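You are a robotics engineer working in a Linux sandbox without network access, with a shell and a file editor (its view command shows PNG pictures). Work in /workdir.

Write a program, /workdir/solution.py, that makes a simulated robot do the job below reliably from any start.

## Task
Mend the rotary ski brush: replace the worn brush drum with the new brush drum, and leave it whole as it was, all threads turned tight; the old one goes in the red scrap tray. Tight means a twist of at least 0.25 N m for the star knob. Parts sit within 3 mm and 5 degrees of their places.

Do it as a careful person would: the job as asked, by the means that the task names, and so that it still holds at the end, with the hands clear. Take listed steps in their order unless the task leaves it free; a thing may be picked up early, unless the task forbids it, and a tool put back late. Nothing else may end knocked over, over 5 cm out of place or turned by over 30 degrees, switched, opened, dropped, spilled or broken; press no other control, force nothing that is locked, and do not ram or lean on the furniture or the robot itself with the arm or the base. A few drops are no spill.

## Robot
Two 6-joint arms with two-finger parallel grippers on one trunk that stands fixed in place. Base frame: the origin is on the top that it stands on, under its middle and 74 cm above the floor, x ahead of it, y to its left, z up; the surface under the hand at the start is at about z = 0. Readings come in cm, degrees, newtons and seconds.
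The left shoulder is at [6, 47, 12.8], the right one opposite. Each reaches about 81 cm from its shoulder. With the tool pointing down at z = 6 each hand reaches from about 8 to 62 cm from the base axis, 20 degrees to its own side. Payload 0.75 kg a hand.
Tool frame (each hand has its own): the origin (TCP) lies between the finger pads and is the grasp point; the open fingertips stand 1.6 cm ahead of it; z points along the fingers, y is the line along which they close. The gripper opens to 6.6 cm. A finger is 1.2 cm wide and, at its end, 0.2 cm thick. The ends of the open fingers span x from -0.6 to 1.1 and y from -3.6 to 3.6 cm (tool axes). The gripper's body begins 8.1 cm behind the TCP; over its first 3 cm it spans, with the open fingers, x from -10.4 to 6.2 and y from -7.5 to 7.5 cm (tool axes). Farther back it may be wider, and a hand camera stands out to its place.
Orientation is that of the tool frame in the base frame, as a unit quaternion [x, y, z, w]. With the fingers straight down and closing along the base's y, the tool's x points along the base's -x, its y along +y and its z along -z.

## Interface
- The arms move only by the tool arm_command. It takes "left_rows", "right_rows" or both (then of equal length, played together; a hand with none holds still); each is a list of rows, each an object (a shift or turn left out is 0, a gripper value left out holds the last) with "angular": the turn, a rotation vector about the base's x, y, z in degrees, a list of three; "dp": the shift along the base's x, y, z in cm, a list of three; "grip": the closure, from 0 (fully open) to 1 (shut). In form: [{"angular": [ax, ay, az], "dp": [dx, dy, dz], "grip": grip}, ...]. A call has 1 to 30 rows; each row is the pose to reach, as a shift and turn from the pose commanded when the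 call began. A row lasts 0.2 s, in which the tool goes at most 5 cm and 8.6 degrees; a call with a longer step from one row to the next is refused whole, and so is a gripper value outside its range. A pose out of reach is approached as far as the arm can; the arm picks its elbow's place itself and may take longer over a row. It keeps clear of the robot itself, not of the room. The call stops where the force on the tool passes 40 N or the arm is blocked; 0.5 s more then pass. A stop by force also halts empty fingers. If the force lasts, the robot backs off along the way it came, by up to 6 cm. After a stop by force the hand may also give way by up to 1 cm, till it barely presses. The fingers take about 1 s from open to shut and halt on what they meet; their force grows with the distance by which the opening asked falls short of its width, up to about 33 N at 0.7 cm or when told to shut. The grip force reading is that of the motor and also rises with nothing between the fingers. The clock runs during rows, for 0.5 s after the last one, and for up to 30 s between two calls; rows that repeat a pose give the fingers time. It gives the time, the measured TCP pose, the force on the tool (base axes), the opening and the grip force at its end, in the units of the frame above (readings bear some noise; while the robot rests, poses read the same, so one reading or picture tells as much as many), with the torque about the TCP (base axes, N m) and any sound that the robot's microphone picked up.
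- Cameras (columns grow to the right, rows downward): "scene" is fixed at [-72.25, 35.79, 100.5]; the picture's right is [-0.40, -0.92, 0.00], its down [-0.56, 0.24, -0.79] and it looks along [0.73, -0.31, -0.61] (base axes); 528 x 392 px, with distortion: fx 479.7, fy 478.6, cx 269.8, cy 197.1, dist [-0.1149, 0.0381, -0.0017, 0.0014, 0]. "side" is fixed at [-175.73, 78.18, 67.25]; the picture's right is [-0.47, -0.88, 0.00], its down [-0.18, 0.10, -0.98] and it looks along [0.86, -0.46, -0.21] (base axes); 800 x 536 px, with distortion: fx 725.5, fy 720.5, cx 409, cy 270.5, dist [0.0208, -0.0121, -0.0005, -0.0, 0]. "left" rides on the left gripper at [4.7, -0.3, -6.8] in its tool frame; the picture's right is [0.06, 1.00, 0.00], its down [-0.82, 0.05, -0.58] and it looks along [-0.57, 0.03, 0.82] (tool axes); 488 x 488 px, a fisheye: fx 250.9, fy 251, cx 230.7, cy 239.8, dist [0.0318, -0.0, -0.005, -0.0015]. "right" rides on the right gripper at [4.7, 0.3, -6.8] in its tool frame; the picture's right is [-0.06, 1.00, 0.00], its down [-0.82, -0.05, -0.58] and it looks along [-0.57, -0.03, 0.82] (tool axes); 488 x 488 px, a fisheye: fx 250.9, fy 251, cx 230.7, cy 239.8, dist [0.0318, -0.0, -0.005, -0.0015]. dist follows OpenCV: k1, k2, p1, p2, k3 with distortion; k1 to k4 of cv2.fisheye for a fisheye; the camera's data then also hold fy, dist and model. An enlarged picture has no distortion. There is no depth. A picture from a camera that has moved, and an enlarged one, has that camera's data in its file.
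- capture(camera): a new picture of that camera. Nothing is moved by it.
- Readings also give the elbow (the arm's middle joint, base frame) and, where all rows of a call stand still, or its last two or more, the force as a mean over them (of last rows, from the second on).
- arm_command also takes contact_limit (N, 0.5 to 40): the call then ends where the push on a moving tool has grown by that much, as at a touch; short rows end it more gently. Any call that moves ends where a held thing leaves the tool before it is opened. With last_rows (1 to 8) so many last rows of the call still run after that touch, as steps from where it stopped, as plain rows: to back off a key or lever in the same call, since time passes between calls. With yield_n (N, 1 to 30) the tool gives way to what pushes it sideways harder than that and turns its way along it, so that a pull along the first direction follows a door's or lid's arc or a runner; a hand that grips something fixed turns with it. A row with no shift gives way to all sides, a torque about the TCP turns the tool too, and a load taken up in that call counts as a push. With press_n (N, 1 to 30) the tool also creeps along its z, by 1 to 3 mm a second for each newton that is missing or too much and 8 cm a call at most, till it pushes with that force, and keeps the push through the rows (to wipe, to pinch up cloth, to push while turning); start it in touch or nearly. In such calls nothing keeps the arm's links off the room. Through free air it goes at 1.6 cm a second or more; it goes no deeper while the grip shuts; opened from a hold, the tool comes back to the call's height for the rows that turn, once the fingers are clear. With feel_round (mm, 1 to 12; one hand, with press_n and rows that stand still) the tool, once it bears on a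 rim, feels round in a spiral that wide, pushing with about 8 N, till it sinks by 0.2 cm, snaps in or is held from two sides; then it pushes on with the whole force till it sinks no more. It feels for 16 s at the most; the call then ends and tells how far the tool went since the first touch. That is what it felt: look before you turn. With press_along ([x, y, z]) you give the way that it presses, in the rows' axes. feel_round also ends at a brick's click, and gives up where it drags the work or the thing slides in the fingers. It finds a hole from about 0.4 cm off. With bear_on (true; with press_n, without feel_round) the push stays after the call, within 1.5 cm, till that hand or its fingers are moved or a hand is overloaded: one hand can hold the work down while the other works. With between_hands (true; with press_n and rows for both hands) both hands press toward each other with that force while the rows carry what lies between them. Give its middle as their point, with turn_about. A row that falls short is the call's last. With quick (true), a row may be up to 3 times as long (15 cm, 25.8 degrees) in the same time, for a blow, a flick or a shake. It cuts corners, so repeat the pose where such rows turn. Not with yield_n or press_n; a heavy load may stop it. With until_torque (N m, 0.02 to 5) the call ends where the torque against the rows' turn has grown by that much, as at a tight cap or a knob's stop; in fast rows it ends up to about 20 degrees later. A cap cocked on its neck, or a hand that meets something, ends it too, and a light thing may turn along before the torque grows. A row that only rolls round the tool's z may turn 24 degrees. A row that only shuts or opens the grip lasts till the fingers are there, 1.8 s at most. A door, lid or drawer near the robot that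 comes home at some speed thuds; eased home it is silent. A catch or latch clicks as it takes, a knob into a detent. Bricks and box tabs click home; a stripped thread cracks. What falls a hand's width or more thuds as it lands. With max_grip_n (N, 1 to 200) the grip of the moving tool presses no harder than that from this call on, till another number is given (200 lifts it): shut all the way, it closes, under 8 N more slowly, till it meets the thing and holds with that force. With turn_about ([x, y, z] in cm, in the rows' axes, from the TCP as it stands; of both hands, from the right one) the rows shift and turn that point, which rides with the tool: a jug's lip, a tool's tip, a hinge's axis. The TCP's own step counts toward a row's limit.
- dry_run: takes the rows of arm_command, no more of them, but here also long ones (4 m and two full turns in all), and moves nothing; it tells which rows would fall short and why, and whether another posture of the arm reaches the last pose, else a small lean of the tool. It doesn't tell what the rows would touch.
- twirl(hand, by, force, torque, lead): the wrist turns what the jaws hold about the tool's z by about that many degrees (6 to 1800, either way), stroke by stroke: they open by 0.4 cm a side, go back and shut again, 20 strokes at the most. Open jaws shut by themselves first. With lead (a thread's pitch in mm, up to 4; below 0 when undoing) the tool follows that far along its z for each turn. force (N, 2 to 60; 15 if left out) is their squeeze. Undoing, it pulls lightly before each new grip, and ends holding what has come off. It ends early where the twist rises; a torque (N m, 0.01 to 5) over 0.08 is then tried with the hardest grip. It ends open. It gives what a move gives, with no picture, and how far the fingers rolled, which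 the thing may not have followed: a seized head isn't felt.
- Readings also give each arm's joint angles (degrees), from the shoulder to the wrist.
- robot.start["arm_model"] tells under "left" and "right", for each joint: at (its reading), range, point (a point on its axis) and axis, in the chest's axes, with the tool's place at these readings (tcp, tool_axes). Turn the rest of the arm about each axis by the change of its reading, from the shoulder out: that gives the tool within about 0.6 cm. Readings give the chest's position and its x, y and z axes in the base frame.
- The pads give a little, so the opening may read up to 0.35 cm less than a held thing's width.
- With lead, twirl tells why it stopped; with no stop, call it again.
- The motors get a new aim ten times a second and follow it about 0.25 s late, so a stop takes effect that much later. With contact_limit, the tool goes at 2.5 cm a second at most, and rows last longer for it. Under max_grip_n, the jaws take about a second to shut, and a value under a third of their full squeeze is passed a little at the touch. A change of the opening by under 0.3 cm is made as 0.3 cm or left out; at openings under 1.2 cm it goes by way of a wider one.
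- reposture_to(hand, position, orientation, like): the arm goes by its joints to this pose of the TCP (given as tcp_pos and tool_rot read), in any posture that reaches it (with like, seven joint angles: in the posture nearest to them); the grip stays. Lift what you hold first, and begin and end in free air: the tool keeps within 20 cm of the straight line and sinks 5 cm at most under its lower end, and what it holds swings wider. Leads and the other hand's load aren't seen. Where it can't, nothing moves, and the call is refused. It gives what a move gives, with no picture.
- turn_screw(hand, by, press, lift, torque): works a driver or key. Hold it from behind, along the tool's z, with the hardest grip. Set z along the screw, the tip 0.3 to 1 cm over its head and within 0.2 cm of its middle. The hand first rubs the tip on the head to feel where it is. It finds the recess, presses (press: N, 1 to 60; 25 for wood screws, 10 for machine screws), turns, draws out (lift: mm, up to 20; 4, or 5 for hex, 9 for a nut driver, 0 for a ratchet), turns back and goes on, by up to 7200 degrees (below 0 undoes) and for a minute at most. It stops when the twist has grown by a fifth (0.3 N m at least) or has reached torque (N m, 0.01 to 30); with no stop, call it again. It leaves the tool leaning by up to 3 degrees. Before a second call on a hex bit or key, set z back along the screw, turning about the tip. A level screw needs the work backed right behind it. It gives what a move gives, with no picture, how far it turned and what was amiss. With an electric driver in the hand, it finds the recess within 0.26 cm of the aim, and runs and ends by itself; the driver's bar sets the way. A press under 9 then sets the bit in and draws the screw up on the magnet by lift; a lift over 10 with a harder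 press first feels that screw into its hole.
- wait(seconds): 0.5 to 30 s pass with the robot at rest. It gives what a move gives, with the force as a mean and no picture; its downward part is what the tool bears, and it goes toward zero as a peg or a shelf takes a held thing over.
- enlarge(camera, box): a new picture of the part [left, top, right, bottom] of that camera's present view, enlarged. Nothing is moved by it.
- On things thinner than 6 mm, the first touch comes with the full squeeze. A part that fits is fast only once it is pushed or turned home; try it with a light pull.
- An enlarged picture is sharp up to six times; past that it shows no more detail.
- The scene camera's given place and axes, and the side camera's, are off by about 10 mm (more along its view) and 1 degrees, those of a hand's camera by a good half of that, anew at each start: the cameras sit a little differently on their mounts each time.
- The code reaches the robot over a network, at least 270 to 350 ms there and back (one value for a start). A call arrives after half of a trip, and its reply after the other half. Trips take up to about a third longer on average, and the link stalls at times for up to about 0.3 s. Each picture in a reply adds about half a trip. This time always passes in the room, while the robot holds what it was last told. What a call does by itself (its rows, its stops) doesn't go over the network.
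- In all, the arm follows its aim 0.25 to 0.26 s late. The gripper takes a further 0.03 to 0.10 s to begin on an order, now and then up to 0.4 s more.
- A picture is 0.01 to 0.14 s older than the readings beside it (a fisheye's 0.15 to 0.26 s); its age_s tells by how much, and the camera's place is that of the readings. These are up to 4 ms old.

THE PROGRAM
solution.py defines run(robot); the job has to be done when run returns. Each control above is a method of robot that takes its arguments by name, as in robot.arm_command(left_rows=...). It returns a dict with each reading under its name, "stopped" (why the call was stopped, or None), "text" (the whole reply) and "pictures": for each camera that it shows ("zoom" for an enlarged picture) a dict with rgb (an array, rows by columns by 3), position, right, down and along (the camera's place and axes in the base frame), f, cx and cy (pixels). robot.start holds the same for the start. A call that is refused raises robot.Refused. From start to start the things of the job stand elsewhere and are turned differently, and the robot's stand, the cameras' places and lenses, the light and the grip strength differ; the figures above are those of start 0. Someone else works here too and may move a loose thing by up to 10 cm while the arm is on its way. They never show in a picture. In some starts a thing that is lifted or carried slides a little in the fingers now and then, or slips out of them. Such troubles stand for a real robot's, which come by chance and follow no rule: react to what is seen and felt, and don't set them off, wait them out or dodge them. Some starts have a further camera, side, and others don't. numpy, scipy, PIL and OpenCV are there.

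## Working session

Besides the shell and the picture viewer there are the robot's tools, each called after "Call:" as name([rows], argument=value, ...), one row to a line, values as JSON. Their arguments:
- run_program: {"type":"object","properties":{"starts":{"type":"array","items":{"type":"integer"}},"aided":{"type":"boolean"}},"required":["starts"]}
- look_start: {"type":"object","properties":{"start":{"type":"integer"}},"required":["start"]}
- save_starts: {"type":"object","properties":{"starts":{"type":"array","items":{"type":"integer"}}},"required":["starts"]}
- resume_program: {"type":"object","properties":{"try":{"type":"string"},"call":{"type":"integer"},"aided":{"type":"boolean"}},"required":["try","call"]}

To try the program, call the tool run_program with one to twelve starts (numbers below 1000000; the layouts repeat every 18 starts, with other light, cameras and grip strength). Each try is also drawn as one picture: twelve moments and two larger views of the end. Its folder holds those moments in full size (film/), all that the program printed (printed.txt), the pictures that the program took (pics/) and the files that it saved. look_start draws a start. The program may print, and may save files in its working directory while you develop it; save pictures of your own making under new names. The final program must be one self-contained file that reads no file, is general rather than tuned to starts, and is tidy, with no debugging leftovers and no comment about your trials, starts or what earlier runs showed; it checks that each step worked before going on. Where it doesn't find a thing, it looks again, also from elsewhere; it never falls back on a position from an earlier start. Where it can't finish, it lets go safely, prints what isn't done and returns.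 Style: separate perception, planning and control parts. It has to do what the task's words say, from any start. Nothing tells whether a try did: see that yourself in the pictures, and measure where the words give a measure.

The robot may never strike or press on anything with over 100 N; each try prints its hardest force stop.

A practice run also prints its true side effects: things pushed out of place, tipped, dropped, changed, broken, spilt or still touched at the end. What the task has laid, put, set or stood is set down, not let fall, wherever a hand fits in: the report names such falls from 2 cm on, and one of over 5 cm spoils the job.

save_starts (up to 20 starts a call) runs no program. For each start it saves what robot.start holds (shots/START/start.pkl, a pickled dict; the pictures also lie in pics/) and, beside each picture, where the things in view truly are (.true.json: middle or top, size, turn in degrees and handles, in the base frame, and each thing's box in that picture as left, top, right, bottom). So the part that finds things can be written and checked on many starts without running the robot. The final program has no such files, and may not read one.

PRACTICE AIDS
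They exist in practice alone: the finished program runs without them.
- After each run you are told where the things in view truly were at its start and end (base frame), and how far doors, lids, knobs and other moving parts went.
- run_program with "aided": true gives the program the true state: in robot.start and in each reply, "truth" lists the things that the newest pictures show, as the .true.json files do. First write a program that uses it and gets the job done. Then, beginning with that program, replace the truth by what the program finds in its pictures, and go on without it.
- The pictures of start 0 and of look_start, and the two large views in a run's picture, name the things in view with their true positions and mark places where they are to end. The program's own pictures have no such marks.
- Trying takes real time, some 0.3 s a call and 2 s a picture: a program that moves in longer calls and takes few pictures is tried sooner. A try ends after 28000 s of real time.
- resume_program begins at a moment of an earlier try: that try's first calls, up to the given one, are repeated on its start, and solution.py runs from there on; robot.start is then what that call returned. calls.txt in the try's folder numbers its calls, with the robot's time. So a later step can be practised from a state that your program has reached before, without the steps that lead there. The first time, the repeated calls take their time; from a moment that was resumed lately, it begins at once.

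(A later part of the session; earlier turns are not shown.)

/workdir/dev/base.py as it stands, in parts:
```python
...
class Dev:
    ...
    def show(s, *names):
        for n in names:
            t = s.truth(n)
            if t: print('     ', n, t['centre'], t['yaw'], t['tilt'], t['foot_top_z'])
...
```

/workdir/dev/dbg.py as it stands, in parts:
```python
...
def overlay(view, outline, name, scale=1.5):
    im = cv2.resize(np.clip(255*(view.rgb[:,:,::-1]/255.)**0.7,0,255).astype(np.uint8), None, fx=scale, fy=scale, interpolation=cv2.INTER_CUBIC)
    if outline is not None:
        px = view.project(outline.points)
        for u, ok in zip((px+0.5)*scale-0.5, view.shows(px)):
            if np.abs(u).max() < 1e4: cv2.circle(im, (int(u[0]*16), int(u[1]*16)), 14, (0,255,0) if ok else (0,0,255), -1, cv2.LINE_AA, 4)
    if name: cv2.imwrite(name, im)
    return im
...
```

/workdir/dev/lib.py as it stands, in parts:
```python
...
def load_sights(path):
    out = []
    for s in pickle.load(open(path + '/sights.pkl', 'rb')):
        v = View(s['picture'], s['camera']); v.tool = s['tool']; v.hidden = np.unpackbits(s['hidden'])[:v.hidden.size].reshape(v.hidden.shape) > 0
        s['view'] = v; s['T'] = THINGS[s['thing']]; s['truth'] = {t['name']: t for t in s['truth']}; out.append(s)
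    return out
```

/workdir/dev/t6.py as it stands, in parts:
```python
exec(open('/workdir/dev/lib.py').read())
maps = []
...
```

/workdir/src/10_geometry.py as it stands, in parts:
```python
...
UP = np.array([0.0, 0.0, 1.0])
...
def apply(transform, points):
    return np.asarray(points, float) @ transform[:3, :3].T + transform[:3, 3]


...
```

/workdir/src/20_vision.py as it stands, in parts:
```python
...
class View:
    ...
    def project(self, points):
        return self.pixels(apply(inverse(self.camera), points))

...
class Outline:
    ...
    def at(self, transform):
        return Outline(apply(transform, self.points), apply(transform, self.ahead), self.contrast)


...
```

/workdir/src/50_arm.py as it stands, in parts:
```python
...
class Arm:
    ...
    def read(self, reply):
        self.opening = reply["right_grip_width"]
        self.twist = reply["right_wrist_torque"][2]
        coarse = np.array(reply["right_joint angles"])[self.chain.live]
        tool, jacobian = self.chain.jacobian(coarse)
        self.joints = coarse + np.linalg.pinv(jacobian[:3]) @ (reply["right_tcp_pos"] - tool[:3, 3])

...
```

```bash
cd /workdir; for s in 36 39 41; do echo "=== $s"; grep "sight#\|MISHAP\|====" runs/027_start$s/log.txt | sed 's/  */ /g' | cut -c1-165 | head -62; done
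```

```text
=== 36
 sight#0 brush q0.84 [ 2.09 -15.88 0.96] y-45.7 t3.7 d [ 0.55 -0.69 0.96] | brush [3.5, -16.3, 6.6] y-45.0 t0 f0.0 0.4s 
 sight#1 brush q0.91 [ 2.67 -15.3 1.06] y-46.3 t3.6 d [-0.21 0.9 0.12] | brush [3.5, -16.3, 6.6] y-45.0 t0 f0.0 0.4s 
 sight#2 brush q0.78 [ 2.2 -15.65 0.92] y-46.0 t3.7 d [-1.13 0.16 -0.11] | brush [3.5, -16.3, 6.6] y-45.0 t0 f0.0 0.3s 
 sight#3 brush q0.83 [ 2.32 -15.65 0.97] y-45.9 t3.8 d [-0.67 0.33 0.08] | brush [3.5, -16.3, 6.6] y-45.0 t0 f0.0 0.4s 
==== step 1 at call 14
 sight#4 stand q1.00 [ 4.05 -16.54 0.01] y-45.9 t0.0 d [-0.04 0.02 -0. ] | stand [3.5, -16.3, 6.6] y-45.0 t0 f0.0 0.1s 
 sight#5 star knob q0.70 [ 4.08 -16.56 12.38] y-45.6 t0.0 d [ 0.04 -0.02 -0.38] | star knob [3.5, -16.3, 13.5] y-45.0 t0 f12.4 1.5s 
 sight#6 star knob q0.80 [ 4.18 -16.6 12.37] y15.1 t0.0 d [ 0.1 -0.04 -0.05] | star knob [3.5, -16.3, 13.6] y16.0 t0 f12.4 0.3s 
 sight#7 star knob q0.77 [ 4.17 -16.6 12.55] y14.4 t0.0 d [-0.01 -0. -0.04] | star knob [3.5, -16.3, 13.7] y135.0 t0 f12.6 0.4s 
 sight#8 star knob q0.71 [ 4.18 -16.62 12.71] y15.1 t0.0 d [ 0.01 -0.01 -0.05] | star knob [3.5, -16.3, 13.9] y-104.0 t0 f12.7 0.3s 
 sight#9 star knob q0.71 [ 4.16 -16.59 12.88] y15.3 t0.0 d [-0.02 0.03 -0.04] | star knob [3.5, -16.3, 14.1] y16.0 t0 f12.9 0.3s 
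 sight#10 star knob q0.80 [ 4.17 -16.64 13.05] y14.9 t0.0 d [ 0.01 -0.05 -0.04] | star knob [3.5, -16.3, 14.2] y136.0 t0 f13.1 0.3s 
 sight#11 star knob q0.75 [ 37. -41.92 2.8 ] y-76.2 t8.7 d [-0.05 -0.14 -0.09] | star knob [37.2, -40.9, 4.3] y-77.0 t0 f3.1 1.4s 
 sight#12 star knob q0.89 [ 37.2 -41.87 -0.21] y-75.6 t0.0 d [0.16 0.03 0.04] | star knob [37.3, -41.0, 1.2] y-75.0 t0 f0.0 2.4s 
==== step 2 at call 127
 sight#13 stand q0.91 [ 4.08 -16.58 0.01] y-45.8 t0.0 d [ 0.03 -0.04 0. ] | stand [3.5, -16.3, 6.6] y-45.0 t0 f0.0 0.1s 
 sight#14 shaft q0.82 [ 4.13 -16.55 0.01] y-45.8 t0.0 d [ 0.05 0.03 -0. ] | shaft [3.5, -16.3, 6.6] y-45.0 t0 f0.0 0.0s 
 sight#15 dust guard q1.00 [ 4.1 -16.57 3.18] y-45.8 t0.0 d [-0.03 -0.02 -0.02] | dust guard [4.4, -15.4, 7.8] y-45.0 t0 f3.2 0.8s 
 sight#16 dust guard q1.00 [ 37.14 -53.64 2.85] y-153.8 t1.4 d [-0.03 0.26 -0.04] | dust guard [38.0, -54.0, 7.8] y-153.0 t1 f3.2 1.0s 
 sight#17 dust guard q0.89 [ 36.86 -54.02 -0.33] y-153.2 t0.0 d [-0.49 -0.08 0.08] | dust guard [37.7, -54.2, 4.6] y-152.0 t0 f0.0 2.5s 
==== step 3 at call 152
 sight#18 stand q0.97 [ 4.08 -16.59 0.01] y-45.8 t0.0 d [-0.04 -0.03 -0. ] | stand [3.5, -16.3, 6.6] y-45.0 t0 f0.0 0.1s 
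 sight#19 shaft q0.88 [ 4.12 -16.54 0.01] y-45.8 t0.0 d [ 0.04 0.04 -0. ] | shaft [3.5, -16.3, 6.6] y-45.0 t0 f0.0 0.0s 
 sight#20 clamp disc q0.82 [ 4.1 -16.56 9.51] y-45.8 t0.0 d [-0.02 -0.02 -0.29] | clamp disc [3.5, -16.3, 10.4] y-45.0 t0 f9.8 0.1s 
 sight#21 clamp disc q0.71 [ 46.99 -35.97 2.42] y-97.2 t1.0 d [ 0.02 0.04 -0.23] | clamp disc [46.9, -35.0, 3.6] y-96.0 t0 f2.9 0.1s 
 sight#22 clamp disc q0.66 [ 46.95 -35.97 -0.49] y-96.8 t0.0 d [-0. -0.07 0.01] | clamp disc [46.9, -35.0, 0.6] y-96.0 t0 f0.0 0.2s 
==== step 4 at call 178
 sight#23 stand q1.00 [ 4.05 -16.61 0.01] y-45.7 t0.0 d [-0.07 -0.07 -0. ] | stand [3.5, -16.3, 6.6] y-45.0 t0 f0.0 0.2s 
 sight#24 shaft q0.53 [ 4.16 -16.52 0.01] y-45.7 t0.0 d [ 0.11 0.1 -0. ] | shaft [3.5, -16.3, 6.6] y-45.0 t0 f0.0 0.1s 
 sight#25 worn drum q0.88 [ 4.06 -16.6 2.75] y-45.8 t0.0 d [-0.1 -0.08 -0.05] | worn drum [3.5, -16.3, 6.3] y-45.0 t0 f2.8 0.9s 
 sight#26 scrap tray q0.73 [ 31.14 -28.19 -0. ] y-4.2 t0.0 d [-0.05 -0.6 0. ] | scrap tray [31.1, -26.8, 1.5] y177.0 t0 f0.0 0.1s 
 sight#27 worn drum q1.00 [ 31.26 -28.17 3.18] y-76.0 t0.6 d [-0.11 0.04 -0.13] | worn drum [31.0, -27.5, 7.0] y-75.0 t1 f3.4 0.8s 
 sight#28 worn drum q0.99 [ 31.24 -28.11 0.14] y-75.9 t0.0 d [0.06 0.03 0.03] | worn drum [31.0, -27.4, 3.9] y-75.0 t0 f0.4 2.4s 
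 sight#29 scrap tray q0.57 [ 31.39 -27.55 -0. ] y-3.8 t0.0 d [ 0.25 0.64 -0. ] | scrap tray [31.1, -26.8, 1.5] y177.0 t0 f0.0 0.1s 
 sight#30 worn drum q1.00 [ 31.25 -28.16 0.22] y-76.0 t0.0 d [ 0. -0.05 0.08] | worn drum [31.0, -27.4, 3.9] y-75.0 t0 f0.4 1.9s 
==== step 5 at call 210
 sight#31 new drum q1.00 [13.02 -0.5 -0.07] y-28.5 t0.0 d [ 0.12 0.14 -0.07] | new drum [12.2, 0.0, 3.5] y-148.0 t0 f0.0 1.6s 
 sight#32 new drum q1.00 [13.03 -0.52 -0.08] y-28.5 t0.0 d [ 0.01 -0.02 -0.01] | new drum [12.2, 0.0, 3.5] y-148.0 t0 f0.0 1.6s 
 sight#33 stand q0.71 [ 4.02 -16.63 0.01] y-46.0 t0.0 d [-0.14 -0.12 0. ] | stand [3.5, -16.3, 6.6] y-45.0 t0 f0.0 0.1s 
 sight#34 new drum q1.00 [ 4.26 -16.82 15.28] y13.7 t0.3 d [-0.04 -0.08 -0.04] | new drum [3.7, -16.5, 18.9] y-106.0 t0 f15.4 0.6s 
 sight#35 stand q0.99 [ 4.06 -16.6 0.01] y-45.8 t0.0 d [-0.1 -0.08 0. ] | stand [3.5, -16.2, 6.6] y-45.0 t0 f0.0 0.2s 
 sight#36 shaft q0.53 [ 4.16 -16.47 0.01] y-45.8 t0.0 d [0.1 0.13 0. ] | shaft [3.5, -16.2, 6.6] y-45.0 t0 f0.0 0.0s 
 sight#37 new drum q0.89 [ 4.09 -16.52 2.7 ] y-45.6 t0.0 d [-0.07 -0.06 -0.1 ] | new drum [3.5, -16.2, 6.3] y-105.0 t0 f2.8 1.0s 
==== step 6 at call 250
 sight#38 clamp disc q0.69 [ 46.96 -35.93 -0.51] y-96.8 t0.0 d [ 0. 0.04 -0.02] | clamp disc [46.9, -35.0, 0.6] y-96.0 t0 f0.0 0.3s 
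 sight#39 stand q0.61 [ 4.03 -16.55 0.01] y-46.4 t0.0 d [-0.13 -0.08 0. ] | stand [3.5, -16.2, 6.6] y-45.0 t0 f0.0 0.1s 
 sight#40 clamp disc q0.58 [ 3.81 -16.51 15.32] y-45.3 t1.3 d [ 0.02 0.12 -0.01] | clamp disc [3.2, -16.2, 16.1] y-44.0 t0 f15.5 0.2s 
 sight#41 stand q0.94 [ 4.05 -16.59 0.01] y-45.8 t0.0 d [-0.11 -0.12 -0. ] | stand [3.5, -16.2, 6.6] y-45.0 t0 f0.0 0.2s 
 sight#42 shaft q0.97 [ 4.09 -16.55 0.01] y-45.8 t0.0 d [ 0.04 0.04 -0. ] | shaft [3.5, -16.2, 6.6] y-45.0 t0 f0.0 0.0s 
 sight#43 clamp disc q0.72 [ 4.32 -16.34 11.21] y-45.8 t0.0 d [0.23 0.21 1.41] | clamp disc [3.5, -16.2, 10.4] y-44.0 t0 f9.8 0.1s 
 sight#44 stand q0.94 [ 4.05 -16.6 0.01] y-45.7 t0.0 d [-0.04 -0.05 0. ] | stand [3.5, -16.2, 6.6] y-45.0 t0 f0.0 0.1s 
 sight#45 shaft q0.97 [ 4.09 -16.55 0.01] y-45.7 t0.0 d [ 0.04 0.04 -0. ] | shaft [3.5, -16.2, 6.6] y-45.0 t0 f0.0 0.0s 
 sight#46 clamp disc q0.69 [ 4.28 -16.36 11.19] y-45.7 t0.0 d [0.19 0.19 1.39] | clamp disc [3.5, -16.2, 10.4] y-44.0 t0 f9.8 0.1s 
!!!! MISHAP 288 553.0 the clamp disc is not in its seat p[ 3.98 -16.81 28. ] az-20 err[-0.11 -0.26 0. ] w6.59 F[1.2, 0.2, -4.7] Tz-0.01
 sight#47 stand q0.94 [ 4.07 -16.57 0.01] y-45.7 t0.0 d [-0.02 -0.01 -0. ] | stand [3.5, -16.2, 6.6] y-45.0 t0 f0.0 0.1s 
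 sight#48 shaft q0.92 [ 4.11 -16.53 0.01] y-45.7 t0.0 d [ 0.04 0.04 -0. ] | shaft [3.5, -16.2, 6.6] y-45.0 t0 f0.0 0.0s 
 sight#49 clamp disc q0.19 [ 35.78 -32.79 -1.48] y5.0 t0.0 d [-1.24 -2.08 -1.48] | clamp disc [3.5, -16.2, 10.4] y-44.0 t0 f9.8 0.2s NONE
!!!! MISHAP 299 570.8 the hand has no room to pick up the clamp disc p[ 37.09 -30.52 27.77] az-60 err[ 0.07 0.19 -0.23] w6.59 F[7.9, 1.1, 2.5] Tz0.13
 sight#50 stand q0.97 [ 4.08 -16.58 0.01] y-45.8 t0.0 d [-0.03 -0.06 0. ] | stand [3.5, -16.2, 6.6] y-45.0 t0 f0.0 0.1s 
 sight#51 shaft q0.97 [ 4.12 -16.54 0.01] y-45.8 t0.0 d [ 0.04 0.04 -0. ] | shaft [3.5, -16.2, 6.6] y-45.0 t0 f0.0 0.0s 
!!!! MISHAP 304 578.2 the hand has no room to pick up the clamp disc p[ 4.34 -16.52 18.43] az-20 err[ 0.24 0. -0.07] w6.59 F[3.2, 6.1, 0.3] Tz0.14
 sight#52 stand q0.94 [ 4.06 -16.57 0.01] y-45.8 t0.0 d [-0.06 -0.03 -0. ] | stand [3.5, -16.2, 6.6] y-45.0 t0 f0.0 0.2s 
=== 39
 sight#0 brush q0.92 [ 4.65 -15.48 -0.64] y-44.0 t2.9 d [ 0.03 1.09 -0.64] | brush [3.5, -16.3, 6.6] y-45.0 t0 f0.0 0.3s 
 sight#1 brush q0.86 [ 4.49 -15.89 -0.56] y-43.8 t3.2 d [ 0.5 -0.23 0.09] | brush [3.5, -16.3, 6.6] y-45.0 t0 f0.0 0.4s 
 sight#2 brush q0.71 [ 4.24 -16.05 -0.6 ] y-43.4 t1.6 d [ 0.47 -0.04 -0.02] | brush [3.5, -16.3, 6.6] y-45.0 t0 f0.0 0.4s 
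 sight#3 brush q0.72 [ 4. -16.17 -0.85] y-44.0 t1.9 d [ 0.1 -0.24 -0.24] | brush [3.5, -16.3, 6.6] y-45.0 t0 f0.0 0.4s 
 sight#4 brush q0.78 [ 4.11 -15.58 -0.78] y-43.5 t2.7 d [0.53 0.43 0.07] | brush [3.5, -16.3, 6.6] y-45.0 t0 f0.0 0.4s 
 sight#5 brush q0.86 [ 4.35 -15.72 -0.68] y-43.6 t2.9 d [0.82 0.09 0.11] | brush [3.5, -16.3, 6.6] y-45.0 t0 f0.0 0.4s 
==== step 1 at call 18
 sight#6 stand q1.00 [ 2.79 -16.09 0.14] y-44.4 t0.0 d [ 0.07 0.04 -0. ] | stand [3.5, -16.3, 6.6] y-45.0 t0 f0.0 0.1s 
 sight#7 star knob q0.70 [ 2.67 -16.14 12.48] y-44.6 t0.0 d [-0.12 -0.05 -0.28] | star knob [3.5, -16.3, 13.5] y-45.0 t0 f12.4 1.5s 
 sight#8 star knob q0.73 [ 2.72 -16.2 12.4 ] y15.5 t0.0 d [ 0.05 -0.06 -0.02] | star knob [3.5, -16.3, 13.6] y15.0 t0 f12.4 0.3s 
 sight#9 star knob q0.69 [ 2.72 -16.16 12.67] y16.3 t0.0 d [0. 0.03 0.08] | star knob [3.5, -16.3, 13.7] y136.0 t0 f12.6 0.3s 
 sight#10 star knob q0.70 [ 2.74 -16.2 12.74] y15.6 t0.0 d [ 0.02 -0.04 -0.02] | star knob [3.5, -16.3, 13.9] y-105.0 t0 f12.7 0.3s 
 sight#11 star knob q0.69 [ 2.72 -16.17 12.88] y15.2 t0.0 d [-0.03 0.03 -0.04] | star knob [3.5, -16.3, 14.1] y15.0 t0 f12.9 0.3s 
 sight#12 star knob q0.73 [ 2.77 -16.22 13.19] y16.3 t0.0 d [ 0.05 -0.05 0.11] | star knob [3.5, -16.3, 14.2] y136.0 t0 f13.1 0.3s 
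 sight#13 star knob q0.88 [ 37.14 -38.26 3.17] y-69.7 t4.7 d [ 0.06 -0.17 0.17] | star knob [37.7, -38.6, 4.0] y-70.0 t1 f2.9 1.1s 
 sight#14 star knob q0.82 [ 37.03 -37.91 0.3 ] y-69.0 t0.0 d [-0.06 -0.02 0.1 ] | star knob [37.6, -38.3, 1.2] y-70.0 t0 f0.0 2.3s 
==== step 2 at call 130
 sight#15 stand q0.82 [ 2.79 -16.09 0.14] y-44.6 t0.0 d [-0. -0. -0.] | stand [3.5, -16.3, 6.6] y-45.0 t0 f0.0 0.1s 
 sight#16 shaft q0.57 [ 2.74 -16.21 0.14] y-44.6 t0.0 d [-0.05 -0.11 0. ] | shaft [3.5, -16.3, 6.6] y-45.0 t0 f0.0 0.0s 
 sight#17 dust guard q0.97 [ 2.71 -16.16 3.33] y-44.5 t0.0 d [-0.03 0.05 0.13] | dust guard [4.4, -15.4, 7.8] y-45.0 t0 f3.2 1.0s 
 sight#18 dust guard q1.00 [ 37.33 -54.14 3.19] y-150.9 t0.2 d [0.15 0.02 0.07] | dust guard [38.3, -55.7, 7.5] y-152.0 t0 f2.9 1.0s 
 sight#19 dust guard q1.00 [ 37.31 -54.16 0.36] y-149.6 t0.0 d [ 0.03 -0.16 0.12] | dust guard [38.4, -55.7, 4.6] y-150.0 t0 f0.0 2.4s 
==== step 3 at call 153
 sight#20 stand q0.75 [ 2.57 -16.31 0.14] y-44.5 t0.0 d [-0.17 -0.1 -0. ] | stand [3.5, -16.3, 6.6] y-45.0 t0 f0.0 0.1s 
 sight#21 shaft q0.67 [ 2.82 -16.16 0.14] y-44.5 t0.0 d [0.25 0.15 0. ] | shaft [3.5, -16.3, 6.6] y-45.0 t0 f0.0 0.0s 
 sight#22 clamp disc q0.88 [ 2.7 -16.14 9.77] y-44.5 t0.0 d [-0.11 0.02 -0.03] | clamp disc [3.5, -16.3, 10.4] y-45.0 t0 f9.8 0.1s 
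 sight#23 clamp disc q0.72 [ 47.03 -30.29 2.92] y-98.5 t2.7 d [-0.13 -0.01 0.01] | clamp disc [47.6, -30.8, 3.3] y-98.0 t1 f2.6 0.1s 
 sight#24 clamp disc q0.76 [ 47.19 -30.02 0.21] y-98.1 t0.0 d [ 0.08 0.01 -0.16] | clamp disc [47.7, -30.6, 0.6] y-98.0 t0 f0.0 0.2s 
==== step 4 at call 176
 sight#25 stand q0.75 [ 2.56 -16.31 0.14] y-44.6 t0.0 d [-0.25 -0.15 -0. ] | stand [3.5, -16.3, 6.6] y-45.0 t0 f0.0 0.2s 
 sight#26 shaft q0.65 [ 2.82 -16.17 0.14] y-44.6 t0.0 d [0.26 0.14 0. ] | shaft [3.5, -16.3, 6.6] y-45.0 t0 f0.0 0.0s 
 sight#27 worn drum q0.88 [ 2.73 -16.13 2.95] y-43.7 t0.0 d [-0.09 0.04 0.15] | worn drum [3.5, -16.3, 6.3] y-45.0 t0 f2.8 0.9s 
 sight#28 scrap tray q0.86 [ 23.84 -24.55 -0. ] y66.4 t0.0 d [ 0.28 -0.09 0. ] | scrap tray [24.4, -24.6, 1.5] y66.0 t0 f0.0 0.1s 
 sight#29 worn drum q1.00 [ 23.95 -24.39 3.36] y-64.4 t0.5 d [0.05 0.07 0.08] | worn drum [24.6, -24.8, 6.7] y-65.0 t0 f3.2 0.9s 
 sight#30 worn drum q0.99 [ 23.86 -24.48 0.56] y-64.7 t0.0 d [-0. 0.03 0.05] | worn drum [24.6, -24.8, 3.9] y-65.0 t0 f0.4 1.9s 
 sight#31 scrap tray q0.76 [ 23.73 -24.36 -0. ] y66.2 t0.0 d [-0.11 0.18 0. ] | scrap tray [24.4, -24.6, 1.5] y66.0 t0 f0.0 0.1s 
 sight#32 worn drum q0.99 [ 23.88 -24.5 0.63] y-64.5 t0.0 d [ 0.02 -0.02 0.07] | worn drum [24.6, -24.8, 3.9] y-65.0 t0 f0.4 2.0s 
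==== step 5 at call 207
 sight#33 new drum q0.99 [ 15.6 -35.97 -0.04] y52.9 t0.0 d [ 0.05 0.1 -0.04] | new drum [16.2, -36.3, 3.5] y112.0 t0 f0.0 1.7s 
 sight#34 new drum q1.00 [ 15.61 -35.95 -0.04] y52.5 t0.0 d [0.01 0.02 0. ] | new drum [16.2, -36.3, 3.5] y112.0 t0 f0.0 1.8s 
 sight#35 stand q0.94 [ 2.92 -16.02 0.14] y-44.2 t0.0 d [ 0.1 0.14 -0. ] | stand [3.5, -16.3, 6.6] y-45.0 t0 f0.0 0.2s 
 sight#36 new drum q1.00 [ 2.52 -16.59 15.42] y16.5 t1.2 d [ 0.06 -0.05 0.03] | new drum [3.3, -16.6, 18.9] y75.0 t1 f15.4 0.9s 
 sight#37 stand q0.82 [ 2.81 -16.08 0.14] y-44.5 t0.0 d [-0.01 0.09 -0. ] | stand [3.5, -16.3, 6.6] y-45.0 t0 f0.0 0.2s 
 sight#38 shaft q0.82 [ 2.74 -16.11 0.14] y-44.5 t0.0 d [-0.07 -0.03 -0. ] | shaft [3.5, -16.3, 6.6] y-45.0 t0 f0.0 0.0s 
 sight#39 new drum q0.89 [ 2.8 -16.1 2.86] y-44.9 t0.0 d [0.06 0.01 0.06] | new drum [3.6, -16.2, 6.3] y74.0 t0 f2.8 1.2s 
==== step 6 at call 262
 sight#40 clamp disc q0.74 [ 47.18 -30.02 0.12] y-98.1 t0.0 d [-0.01 -0. -0.09] | clamp disc [47.7, -30.6, 0.6] y-98.0 t0 f0.0 0.4s 
 sight#41 stand q0.66 [ 3.02 -16.13 0.14] y-44.3 t0.0 d [ 0.28 -0.02 -0. ] | stand [3.5, -16.3, 6.6] y-45.0 t0 f0.0 0.2s 
 sight#42 clamp disc q0.65 [ 2.8 -16.05 15.3 ] y-44.5 t1.7 d [0.03 0.19 0.05] | clamp disc [3.6, -16.2, 16.0] y-44.0 t1 f15.4 0.2s 
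 sight#43 stand q0.75 [ 2.6 -16.31 0.14] y-44.5 t0.0 d [-0.14 -0.2 -0. ] | stand [3.5, -16.3, 6.6] y-45.0 t0 f0.0 0.2s 
 sight#44 shaft q0.97 [ 2.74 -16.13 0.14] y-44.5 t0.0 d [ 0.14 0.18 -0. ] | shaft [3.5, -16.3, 6.6] y-45.0 t0 f0.0 0.0s 
 sight#45 clamp disc q0.76 [ 3. -16.17 11.75] y-44.5 t0.0 d [ 0.26 -0.04 1.95] | clamp disc [3.5, -16.2, 10.4] y-44.0 t0 f9.8 0.1s 
 sight#46 stand q0.75 [ 2.58 -16.31 0.14] y-44.5 t0.0 d [-0.16 -0.18 -0. ] | stand [3.5, -16.3, 6.6] y-45.0 t0 f0.0 0.1s 
 sight#47 shaft q0.98 [ 2.73 -16.13 0.14] y-44.5 t0.0 d [ 0.15 0.18 -0. ] | shaft [3.5, -16.3, 6.6] y-45.0 t0 f0.0 0.0s 
 sight#48 clamp disc q0.76 [ 3. -16.17 11.77] y-44.5 t0.0 d [ 0.27 -0.03 1.97] | clamp disc [3.5, -16.2, 10.4] y-44.0 t0 f9.8 0.1s 
!!!! MISHAP 300 535.7 the clamp disc is not in its seat p[ 2.66 -16.24 28.04] az-20 err[-0.08 -0.11 0.04] w6.57 F[-0.6, 0.9, -3.5] Tz-0.04
 sight#49 stand q0.84 [ 2.78 -16.08 0.14] y-44.4 t0.0 d [ 0.05 0.06 -0. ] | stand [3.5, -16.3, 6.6] y-45.0 t0 f0.0 0.2s 
 sight#50 shaft q0.98 [ 2.74 -16.12 0.14] y-44.4 t0.0 d [-0.04 -0.04 -0. ] | shaft [3.5, -16.3, 6.6] y-45.0 t0 f0.0 0.0s 
!!!! MISHAP 305 540.9 the hand has no room to pick up the clamp disc p[ 2.77 -16.13 18.55] az-20 err[0.03 0. 0.05] w6.57 F[0.3, 0.1, 2.7] Tz0.0
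 sight#51 stand q0.70 [ 2.56 -16.32 0.13] y-44.5 t0.0 d [-0.18 -0.2 -0. ] | stand [3.5, -16.3, 6.6] y-45.0 t0 f0.0 0.1s 
 sight#52 shaft q0.97 [ 2.73 -16.12 0.13] y-44.5 t0.0 d [ 0.17 0.19 -0. ] | shaft [3.5, -16.3, 6.6] y-45.0 t0 f0.0 0.0s 
!!!! MISHAP 310 545.5 the hand has no room to pick up the clamp disc p[ 2.76 -16.17 18.43] az-20 err[ 0.02 -0.05 -0.07] w6.57 F[1.2, 0.3, 2.4] Tz-0.02
=== 41
 sight#0 brush q0.71 [ 8.73 -15.84 0.91] y-49.7 t3.1 d [-2.36 -3.6 0.91] | brush [10.6, -16.3, 6.6] y-45.0 t0 f0.0 0.4s 
 sight#1 brush q0.55 [ 9.66 -15.73 1.48] y-49.7 t1.2 d [0.22 0.12 0.58] | brush [10.6, -16.3, 6.6] y-45.0 t0 f0.0 0.4s 
 sight#2 brush q0.86 [ 9.23 -15.69 0.92] y-50.7 t4.0 d [-0.7 0.05 -0.55] | brush [10.6, -16.3, 6.6] y-45.0 t0 f0.0 0.3s 
 sight#3 brush q0.77 [ 9.06 -15.21 0.96] y-50.6 t4.1 d [-1.08 0.63 0.07] | brush [10.6, -16.3, 6.6] y-45.0 t0 f0.0 0.4s 
 sight#4 brush q0.77 [ 9.65 -15.92 0.96] y-50.3 t2.8 d [-0.35 -0.68 0.04] | brush [10.6, -16.3, 6.6] y-45.0 t0 f0.0 0.3s 
 sight#5 brush q0.86 [ 9.57 -15.9 0.62] y-50.3 t1.8 d [-0.72 -0.09 -0.33] | brush [10.6, -16.3, 6.6] y-45.0 t0 f0.0 0.4s 
 sight#6 brush q0.86 [ 9.43 -15.77 0.79] y-50.7 t2.8 d [-0.55 0.13 0.18] | brush [10.6, -16.3, 6.6] y-45.0 t0 f0.0 0.4s 
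==== step 1 at call 20
 sight#7 stand q0.87 [ 10.45 -16.97 0.16] y-47.0 t0.0 d [-0.16 0.07 -0. ] | stand [10.6, -16.3, 6.6] y-45.0 t0 f0.0 0.1s 
 sight#8 star knob q0.72 [ 10.48 -17.02 12.56] y-46.4 t0.0 d [ 0.03 -0.06 -0.2 ] | star knob [10.6, -16.3, 13.5] y-45.0 t0 f12.4 1.4s 
 sight#9 star knob q0.77 [ 10.79 -17.07 12.48] y23.6 t0.0 d [ 0.31 -0.05 0.07] | star knob [10.6, -16.3, 13.5] y-34.0 t0 f12.4 0.4s 
 sight#10 star knob q0.68 [ 10.8 -17.06 12.64] y22.5 t0.0 d [0.02 0.01 0.07] | star knob [10.6, -16.3, 13.7] y85.0 t0 f12.6 0.4s 
 sight#11 star knob q0.77 [ 10.8 -17.07 12.81] y22.5 t0.0 d [-0. -0. 0.07] | star knob [10.6, -16.3, 13.9] y-155.0 t0 f12.7 0.3s 
 sight#12 star knob q0.76 [ 10.83 -17.04 12.97] y21.7 t0.0 d [0.02 0.03 0.06] | star knob [10.6, -16.3, 14.0] y-36.0 t0 f12.9 0.3s 
 sight#13 star knob q0.82 [ 10.79 -17.08 13.12] y23.2 t0.0 d [-0.04 -0.04 0.04] | star knob [10.6, -16.3, 14.2] y86.0 t0 f13.1 0.2s 
 sight#14 star knob q0.69 [ 37.26 -37.91 3.02] y-69.8 t2.3 d [ 0.06 -0.01 -0.01] | star knob [37.7, -37.2, 3.9] y173.0 t2 f2.6 1.2s 
 sight#15 star knob q0.72 [ 36.92 -37.87 0.28] y-69.4 t0.0 d [-0.13 0.05 -0.05] | star knob [37.3, -37.1, 1.2] y173.0 t0 f0.0 2.2s 
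==== step 2 at call 128
 sight#16 stand q0.75 [ 10.63 -17.03 0.17] y-47.2 t0.0 d [ 0.18 -0.06 0. ] | stand [10.6, -16.3, 6.6] y-45.0 t0 f0.0 0.1s 
 sight#17 shaft q0.80 [ 10.64 -17.04 0.17] y-47.2 t0.0 d [ 0. -0.02 -0. ] | shaft [10.6, -16.3, 6.6] y-45.0 t0 f0.0 0.0s 
 sight#18 dust guard q0.97 [ 10.61 -17.04 3.39] y-47.2 t0.0 d [-0.03 0.01 0.19] | dust guard [11.5, -15.4, 7.8] y-45.0 t0 f3.2 1.0s 
 sight#19 dust guard q1.00 [ 43.01 -51.82 3.11] y-148.5 t0.8 d [-0.03 0.1 0.13] | dust guard [44.2, -52.3, 7.6] y-146.0 t1 f2.9 1.0s 
 sight#20 dust guard q0.84 [ 42.94 -51.7 0.28] y-147.3 t0.0 d [-0.33 0.2 0.11] | dust guard [44.2, -52.1, 4.6] y-145.0 t0 f0.0 2.6s 
==== step 3 at call 151
 sight#21 stand q0.75 [ 10.41 -17.21 0.17] y-47.4 t0.0 d [-0.22 -0.17 0. ] | stand [10.6, -16.3, 6.6] y-45.0 t0 f0.0 0.1s 
 sight#22 shaft q0.77 [ 10.65 -17.02 0.17] y-47.4 t0.0 d [ 0.24 0.19 -0. ] | shaft [10.6, -16.3, 6.6] y-45.0 t0 f0.0 0.0s 
 sight#23 clamp disc q0.74 [ 10.63 -17.03 9.84] y-47.4 t0.0 d [-0.02 -0.01 0.04] | clamp disc [10.6, -16.3, 10.4] y-45.0 t0 f9.8 0.1s 
 sight#24 clamp disc q0.67 [ 47.14 -31.98 3.01] y-103.5 t2.0 d [ 0.09 -0.03 -0.05] | clamp disc [47.2, -31.0, 3.2] y-101.0 t0 f2.6 0.1s 
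 sight#25 clamp disc q0.80 [ 47.01 -31.81 0.4 ] y-103.2 t0.0 d [-0.06 0.07 -0.02] | clamp disc [47.2, -30.8, 0.6] y-102.0 t0 f0.0 0.2s 
==== step 4 at call 174
 sight#26 stand q0.75 [ 10.41 -17.19 0.17] y-47.4 t0.0 d [-0.24 -0.17 0. ] | stand [10.6, -16.3, 6.6] y-45.0 t0 f0.0 0.1s 
 sight#27 shaft q0.57 [ 10.24 -17.42 0.17] y-47.4 t0.0 d [-0.17 -0.23 0. ] | shaft [10.6, -16.3, 6.6] y-45.0 t0 f0.0 0.0s 
 sight#28 worn drum q0.89 [ 10.62 -17. 3.01] y-47.3 t0.0 d [0.39 0.42 0.21] | worn drum [10.6, -16.2, 6.3] y-45.0 t0 f2.8 1.0s 
!!!! MISHAP 177 396.6 the worn drum is not seen on the shaft p[ 10.67 -17.07 18.6 ] az-0 err[ 0.03 -0.05 0.1 ] w6.6 F[4.3, 6.5, 0.8] Tz-0.11
 sight#29 stand q0.76 [ 10.43 -17.22 0.17] y-47.3 t0.0 d [0.19 0.2 0. ] | stand [10.6, -16.3, 6.6] y-45.0 t0 f0.0 0.2s 
 sight#30 shaft q0.88 [ 10.66 -17.04 0.17] y-47.3 t0.0 d [ 0.22 0.19 -0. ] | shaft [10.6, -16.3, 6.6] y-45.0 t0 f0.0 0.0s 
 sight#31 stand q0.75 [ 10.41 -17.21 0.17] y-47.4 t0.0 d [-0.24 -0.17 0. ] | stand [10.6, -16.3, 6.6] y-45.0 t0 f0.0 0.2s 
 sight#32 shaft q0.47 [ 10.27 -17.47 0.17] y-47.4 t0.0 d [-0.14 -0.27 -0. ] | shaft [10.6, -16.3, 6.6] y-45.0 t0 f0.0 0.0s NONE
 sight#33 worn drum q0.88 [ 10.62 -17.01 3.03] y-47.3 t0.0 d [0.21 0.19 0.23] | worn drum [10.6, -16.2, 6.3] y-45.0 t0 f2.8 1.1s 
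 sight#34 scrap tray q1.00 [ 32.37 -18.61 0. ] y17.5 t0.0 d [0.96 1.29 0. ] | scrap tray [32.5, -18.4, 1.5] y20.0 t0 f0.0 0.1s 
 sight#35 scrap tray q1.00 [ 32.33 -18.59 0. ] y17.5 t0.0 d [-0.04 0.03 0. ] | scrap tray [32.5, -18.4, 1.5] y20.0 t0 f0.0 0.1s 
 sight#36 worn drum q0.94 [ 32.64 -18.69 3.58] y-89.5 t1.0 d [ 0.32 -0.12 0.15] | worn drum [32.7, -17.8, 6.7] y-86.0 t1 f3.2 1.2s 
 sight#37 worn drum q0.92 [ 32.28 -18.47 0.82] y-87.3 t0.0 d [-0.01 -0.01 0.02] | worn drum [32.3, -17.5, 3.9] y-86.0 t0 f0.4 2.2s 
 sight#38 scrap tray q0.75 [ 32.23 -19.34 0. ] y17.4 t0.0 d [-0.1 -0.75 0. ] | scrap tray [32.5, -18.4, 1.5] y20.0 t0 f0.0 0.1s 
 sight#39 worn drum q0.94 [ 32.19 -18.4 0.88] y-91.7 t0.0 d [-0.08 0.07 0.06] | worn drum [32.3, -17.5, 3.9] y-86.0 t0 f0.4 2.1s 
==== step 5 at call 215
 sight#40 new drum q0.96 [ 24.95 -36.55 -0.06] y-3.8 t0.0 d [ 0.55 -0.26 -0.06] | new drum [25.4, -36.1, 3.5] y178.0 t0 f0.0 2.0s 
 sight#41 new drum q0.96 [ 24.95 -36.54 -0.07] y-4.0 t0.0 d [ 0.01 0.01 -0.02] | new drum [25.4, -36.1, 3.5] y178.0 t0 f0.0 1.8s 
 sight#42 stand q0.95 [ 10.57 -16.22 0.17] y-47.3 t0.0 d [ 0.15 0.99 -0. ] | stand [10.6, -16.3, 6.6] y-45.0 t0 f0.0 0.1s 
!!!! MISHAP 231 468.8 the stand has been moved p[ 21.34 -26.29 20.36] az-40 err[ 0.2 -0.08 -0.14] w5.22 F[-0.5, -0.4, -6.3] Tz0.04 | new drum [21.7, -25.6, 18.6] y-1
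 sight#43 new drum q0.91 [ 19.15 -31.93 3.14] y22.1 t0.9 d [ 0.15 -0.01 0.1 ] | new drum [19.5, -31.3, 6.7] y-155.0 t0 f3.2 0.8s 
 sight#44 new drum q0.99 [ 19.03 -31.84 -0.07] y23.4 t0.0 d [ 0.05 -0. -0.05] | new drum [19.5, -31.3, 3.5] y-154.0 t0 f0.0 2.2s 
 sight#45 stand q0.75 [ 10.44 -17.22 0.17] y-47.3 t0.0 d [-0.13 -1. 0. ] | stand [10.6, -16.3, 6.6] y-45.0 t0 f0.0 0.2s 
 sight#46 shaft q0.50 [ 10.6 -17.06 0.17] y-47.3 t0.0 d [0.16 0.16 0. ] | shaft [10.6, -16.3, 6.6] y-45.0 t0 f0.0 0.0s 
 sight#47 new drum q0.96 [ 19.01 -31.85 -0.1 ] y22.1 t0.0 d [-0.02 -0.01 -0.04] | new drum [19.5, -31.3, 3.5] y-154.0 t0 f0.0 2.0s 
 sight#48 stand q0.96 [ 10.57 -16.23 0.17] y-47.3 t0.0 d [-0.03 0.83 0. ] | stand [10.6, -16.3, 6.6] y-45.0 t0 f0.0 0.1s 
!!!! MISHAP 261 510.2 the stand has been moved p[ 21.26 -26.09 20.33] az-40 err[-0.07 -0.02 -0.17] w5.22 F[0.0, -0.8, -5.7] Tz0.02 | new drum [21.6, -25.4, 18.5] y-1
 sight#49 new drum q0.94 [ 19.26 -31.93 3.12] y22.9 t0.9 d [0.12 0.03 0.12] | new drum [19.7, -31.3, 6.7] y-154.0 t0 f3.2 1.0s 
 sight#50 new drum q0.94 [ 19.14 -31.92 -0.06] y24.0 t0.0 d [ 0.17 -0.05 -0.04] | new drum [19.6, -31.4, 3.5] y-153.0 t0 f0.0 2.0s 
 sight#51 stand q0.75 [ 10.41 -17.23 0.17] y-47.3 t0.0 d [-0.16 -0.99 0. ] | stand [10.6, -16.3, 6.6] y-45.0 t0 f0.0 0.2s 
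 sight#52 shaft q0.80 [ 10.63 -17.03 0.17] y-47.3 t0.0 d [ 0.22 0.2 -0. ] | shaft [10.6, -16.3, 6.6] y-45.0 t0 f0.0 0.0s 
 sight#53 new drum q0.93 [ 19.12 -31.95 -0.09] y23.2 t0.0 d [-0.03 -0.03 -0.02] | new drum [19.6, -31.4, 3.5] y-153.0 t0 f0.0 2.2s 
```

```bash
cd /workdir && cat > dev/show.py <<'E'
# usage: show.py cols size run:idx[:zoom] ...
exec(open('/workdir/dev/lib.py').read())
cols, size = int(sys.argv[1]), int(sys.argv[2]); cache = {}; ims = []
for a in sys.argv[3:]:
    r, k, *z = a.split(':'); r = glob.glob(f'/workdir/runs/{r}')[-1] if '_' in r else sorted(glob.glob(f'/workdir/runs/*_start{r}'))[-1]
    if r not in cache: cache[r] = load_sights(r)
    s = cache[r][int(k)]; v = s['view']; z = float(z[0]) if z else 1; sc = size * z / v.rgb.shape[0]
    im = overlay(v, s['T'].outline.at(s['found']), None, sc)
    c = np.clip((v.project(apply(s['found'], s['T'].face*UP)) * sc - size/2).astype(int), 0, im.shape[0] - size) if z > 1 else (0, 0)
    im = cv2.resize(im[c[1]:c[1]+size, c[0]:c[0]+size], (size, size)); cv2.putText(im, f"{a} {s['thing']} {s['q']:.2f} {v.rgb.shape[0]}", (4, 16), 0, 0.55, (255,255,0), 2); ims.append(im)
while len(ims) % cols: ims.append(np.zeros_like(ims[0]))
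cv2.imwrite('/workdir/tmp/m.png', np.vstack([np.hstack(ims[i:i+cols]) for i in range(0, len(ims), cols)]))
E
python3 dev/show.py 4 480 36:43 36:20:2 39:45:2 39:43 41:27:3 41:26 41:1 41:2 36:11 36:40 36:21 39:13
```

```text
(no output)
```

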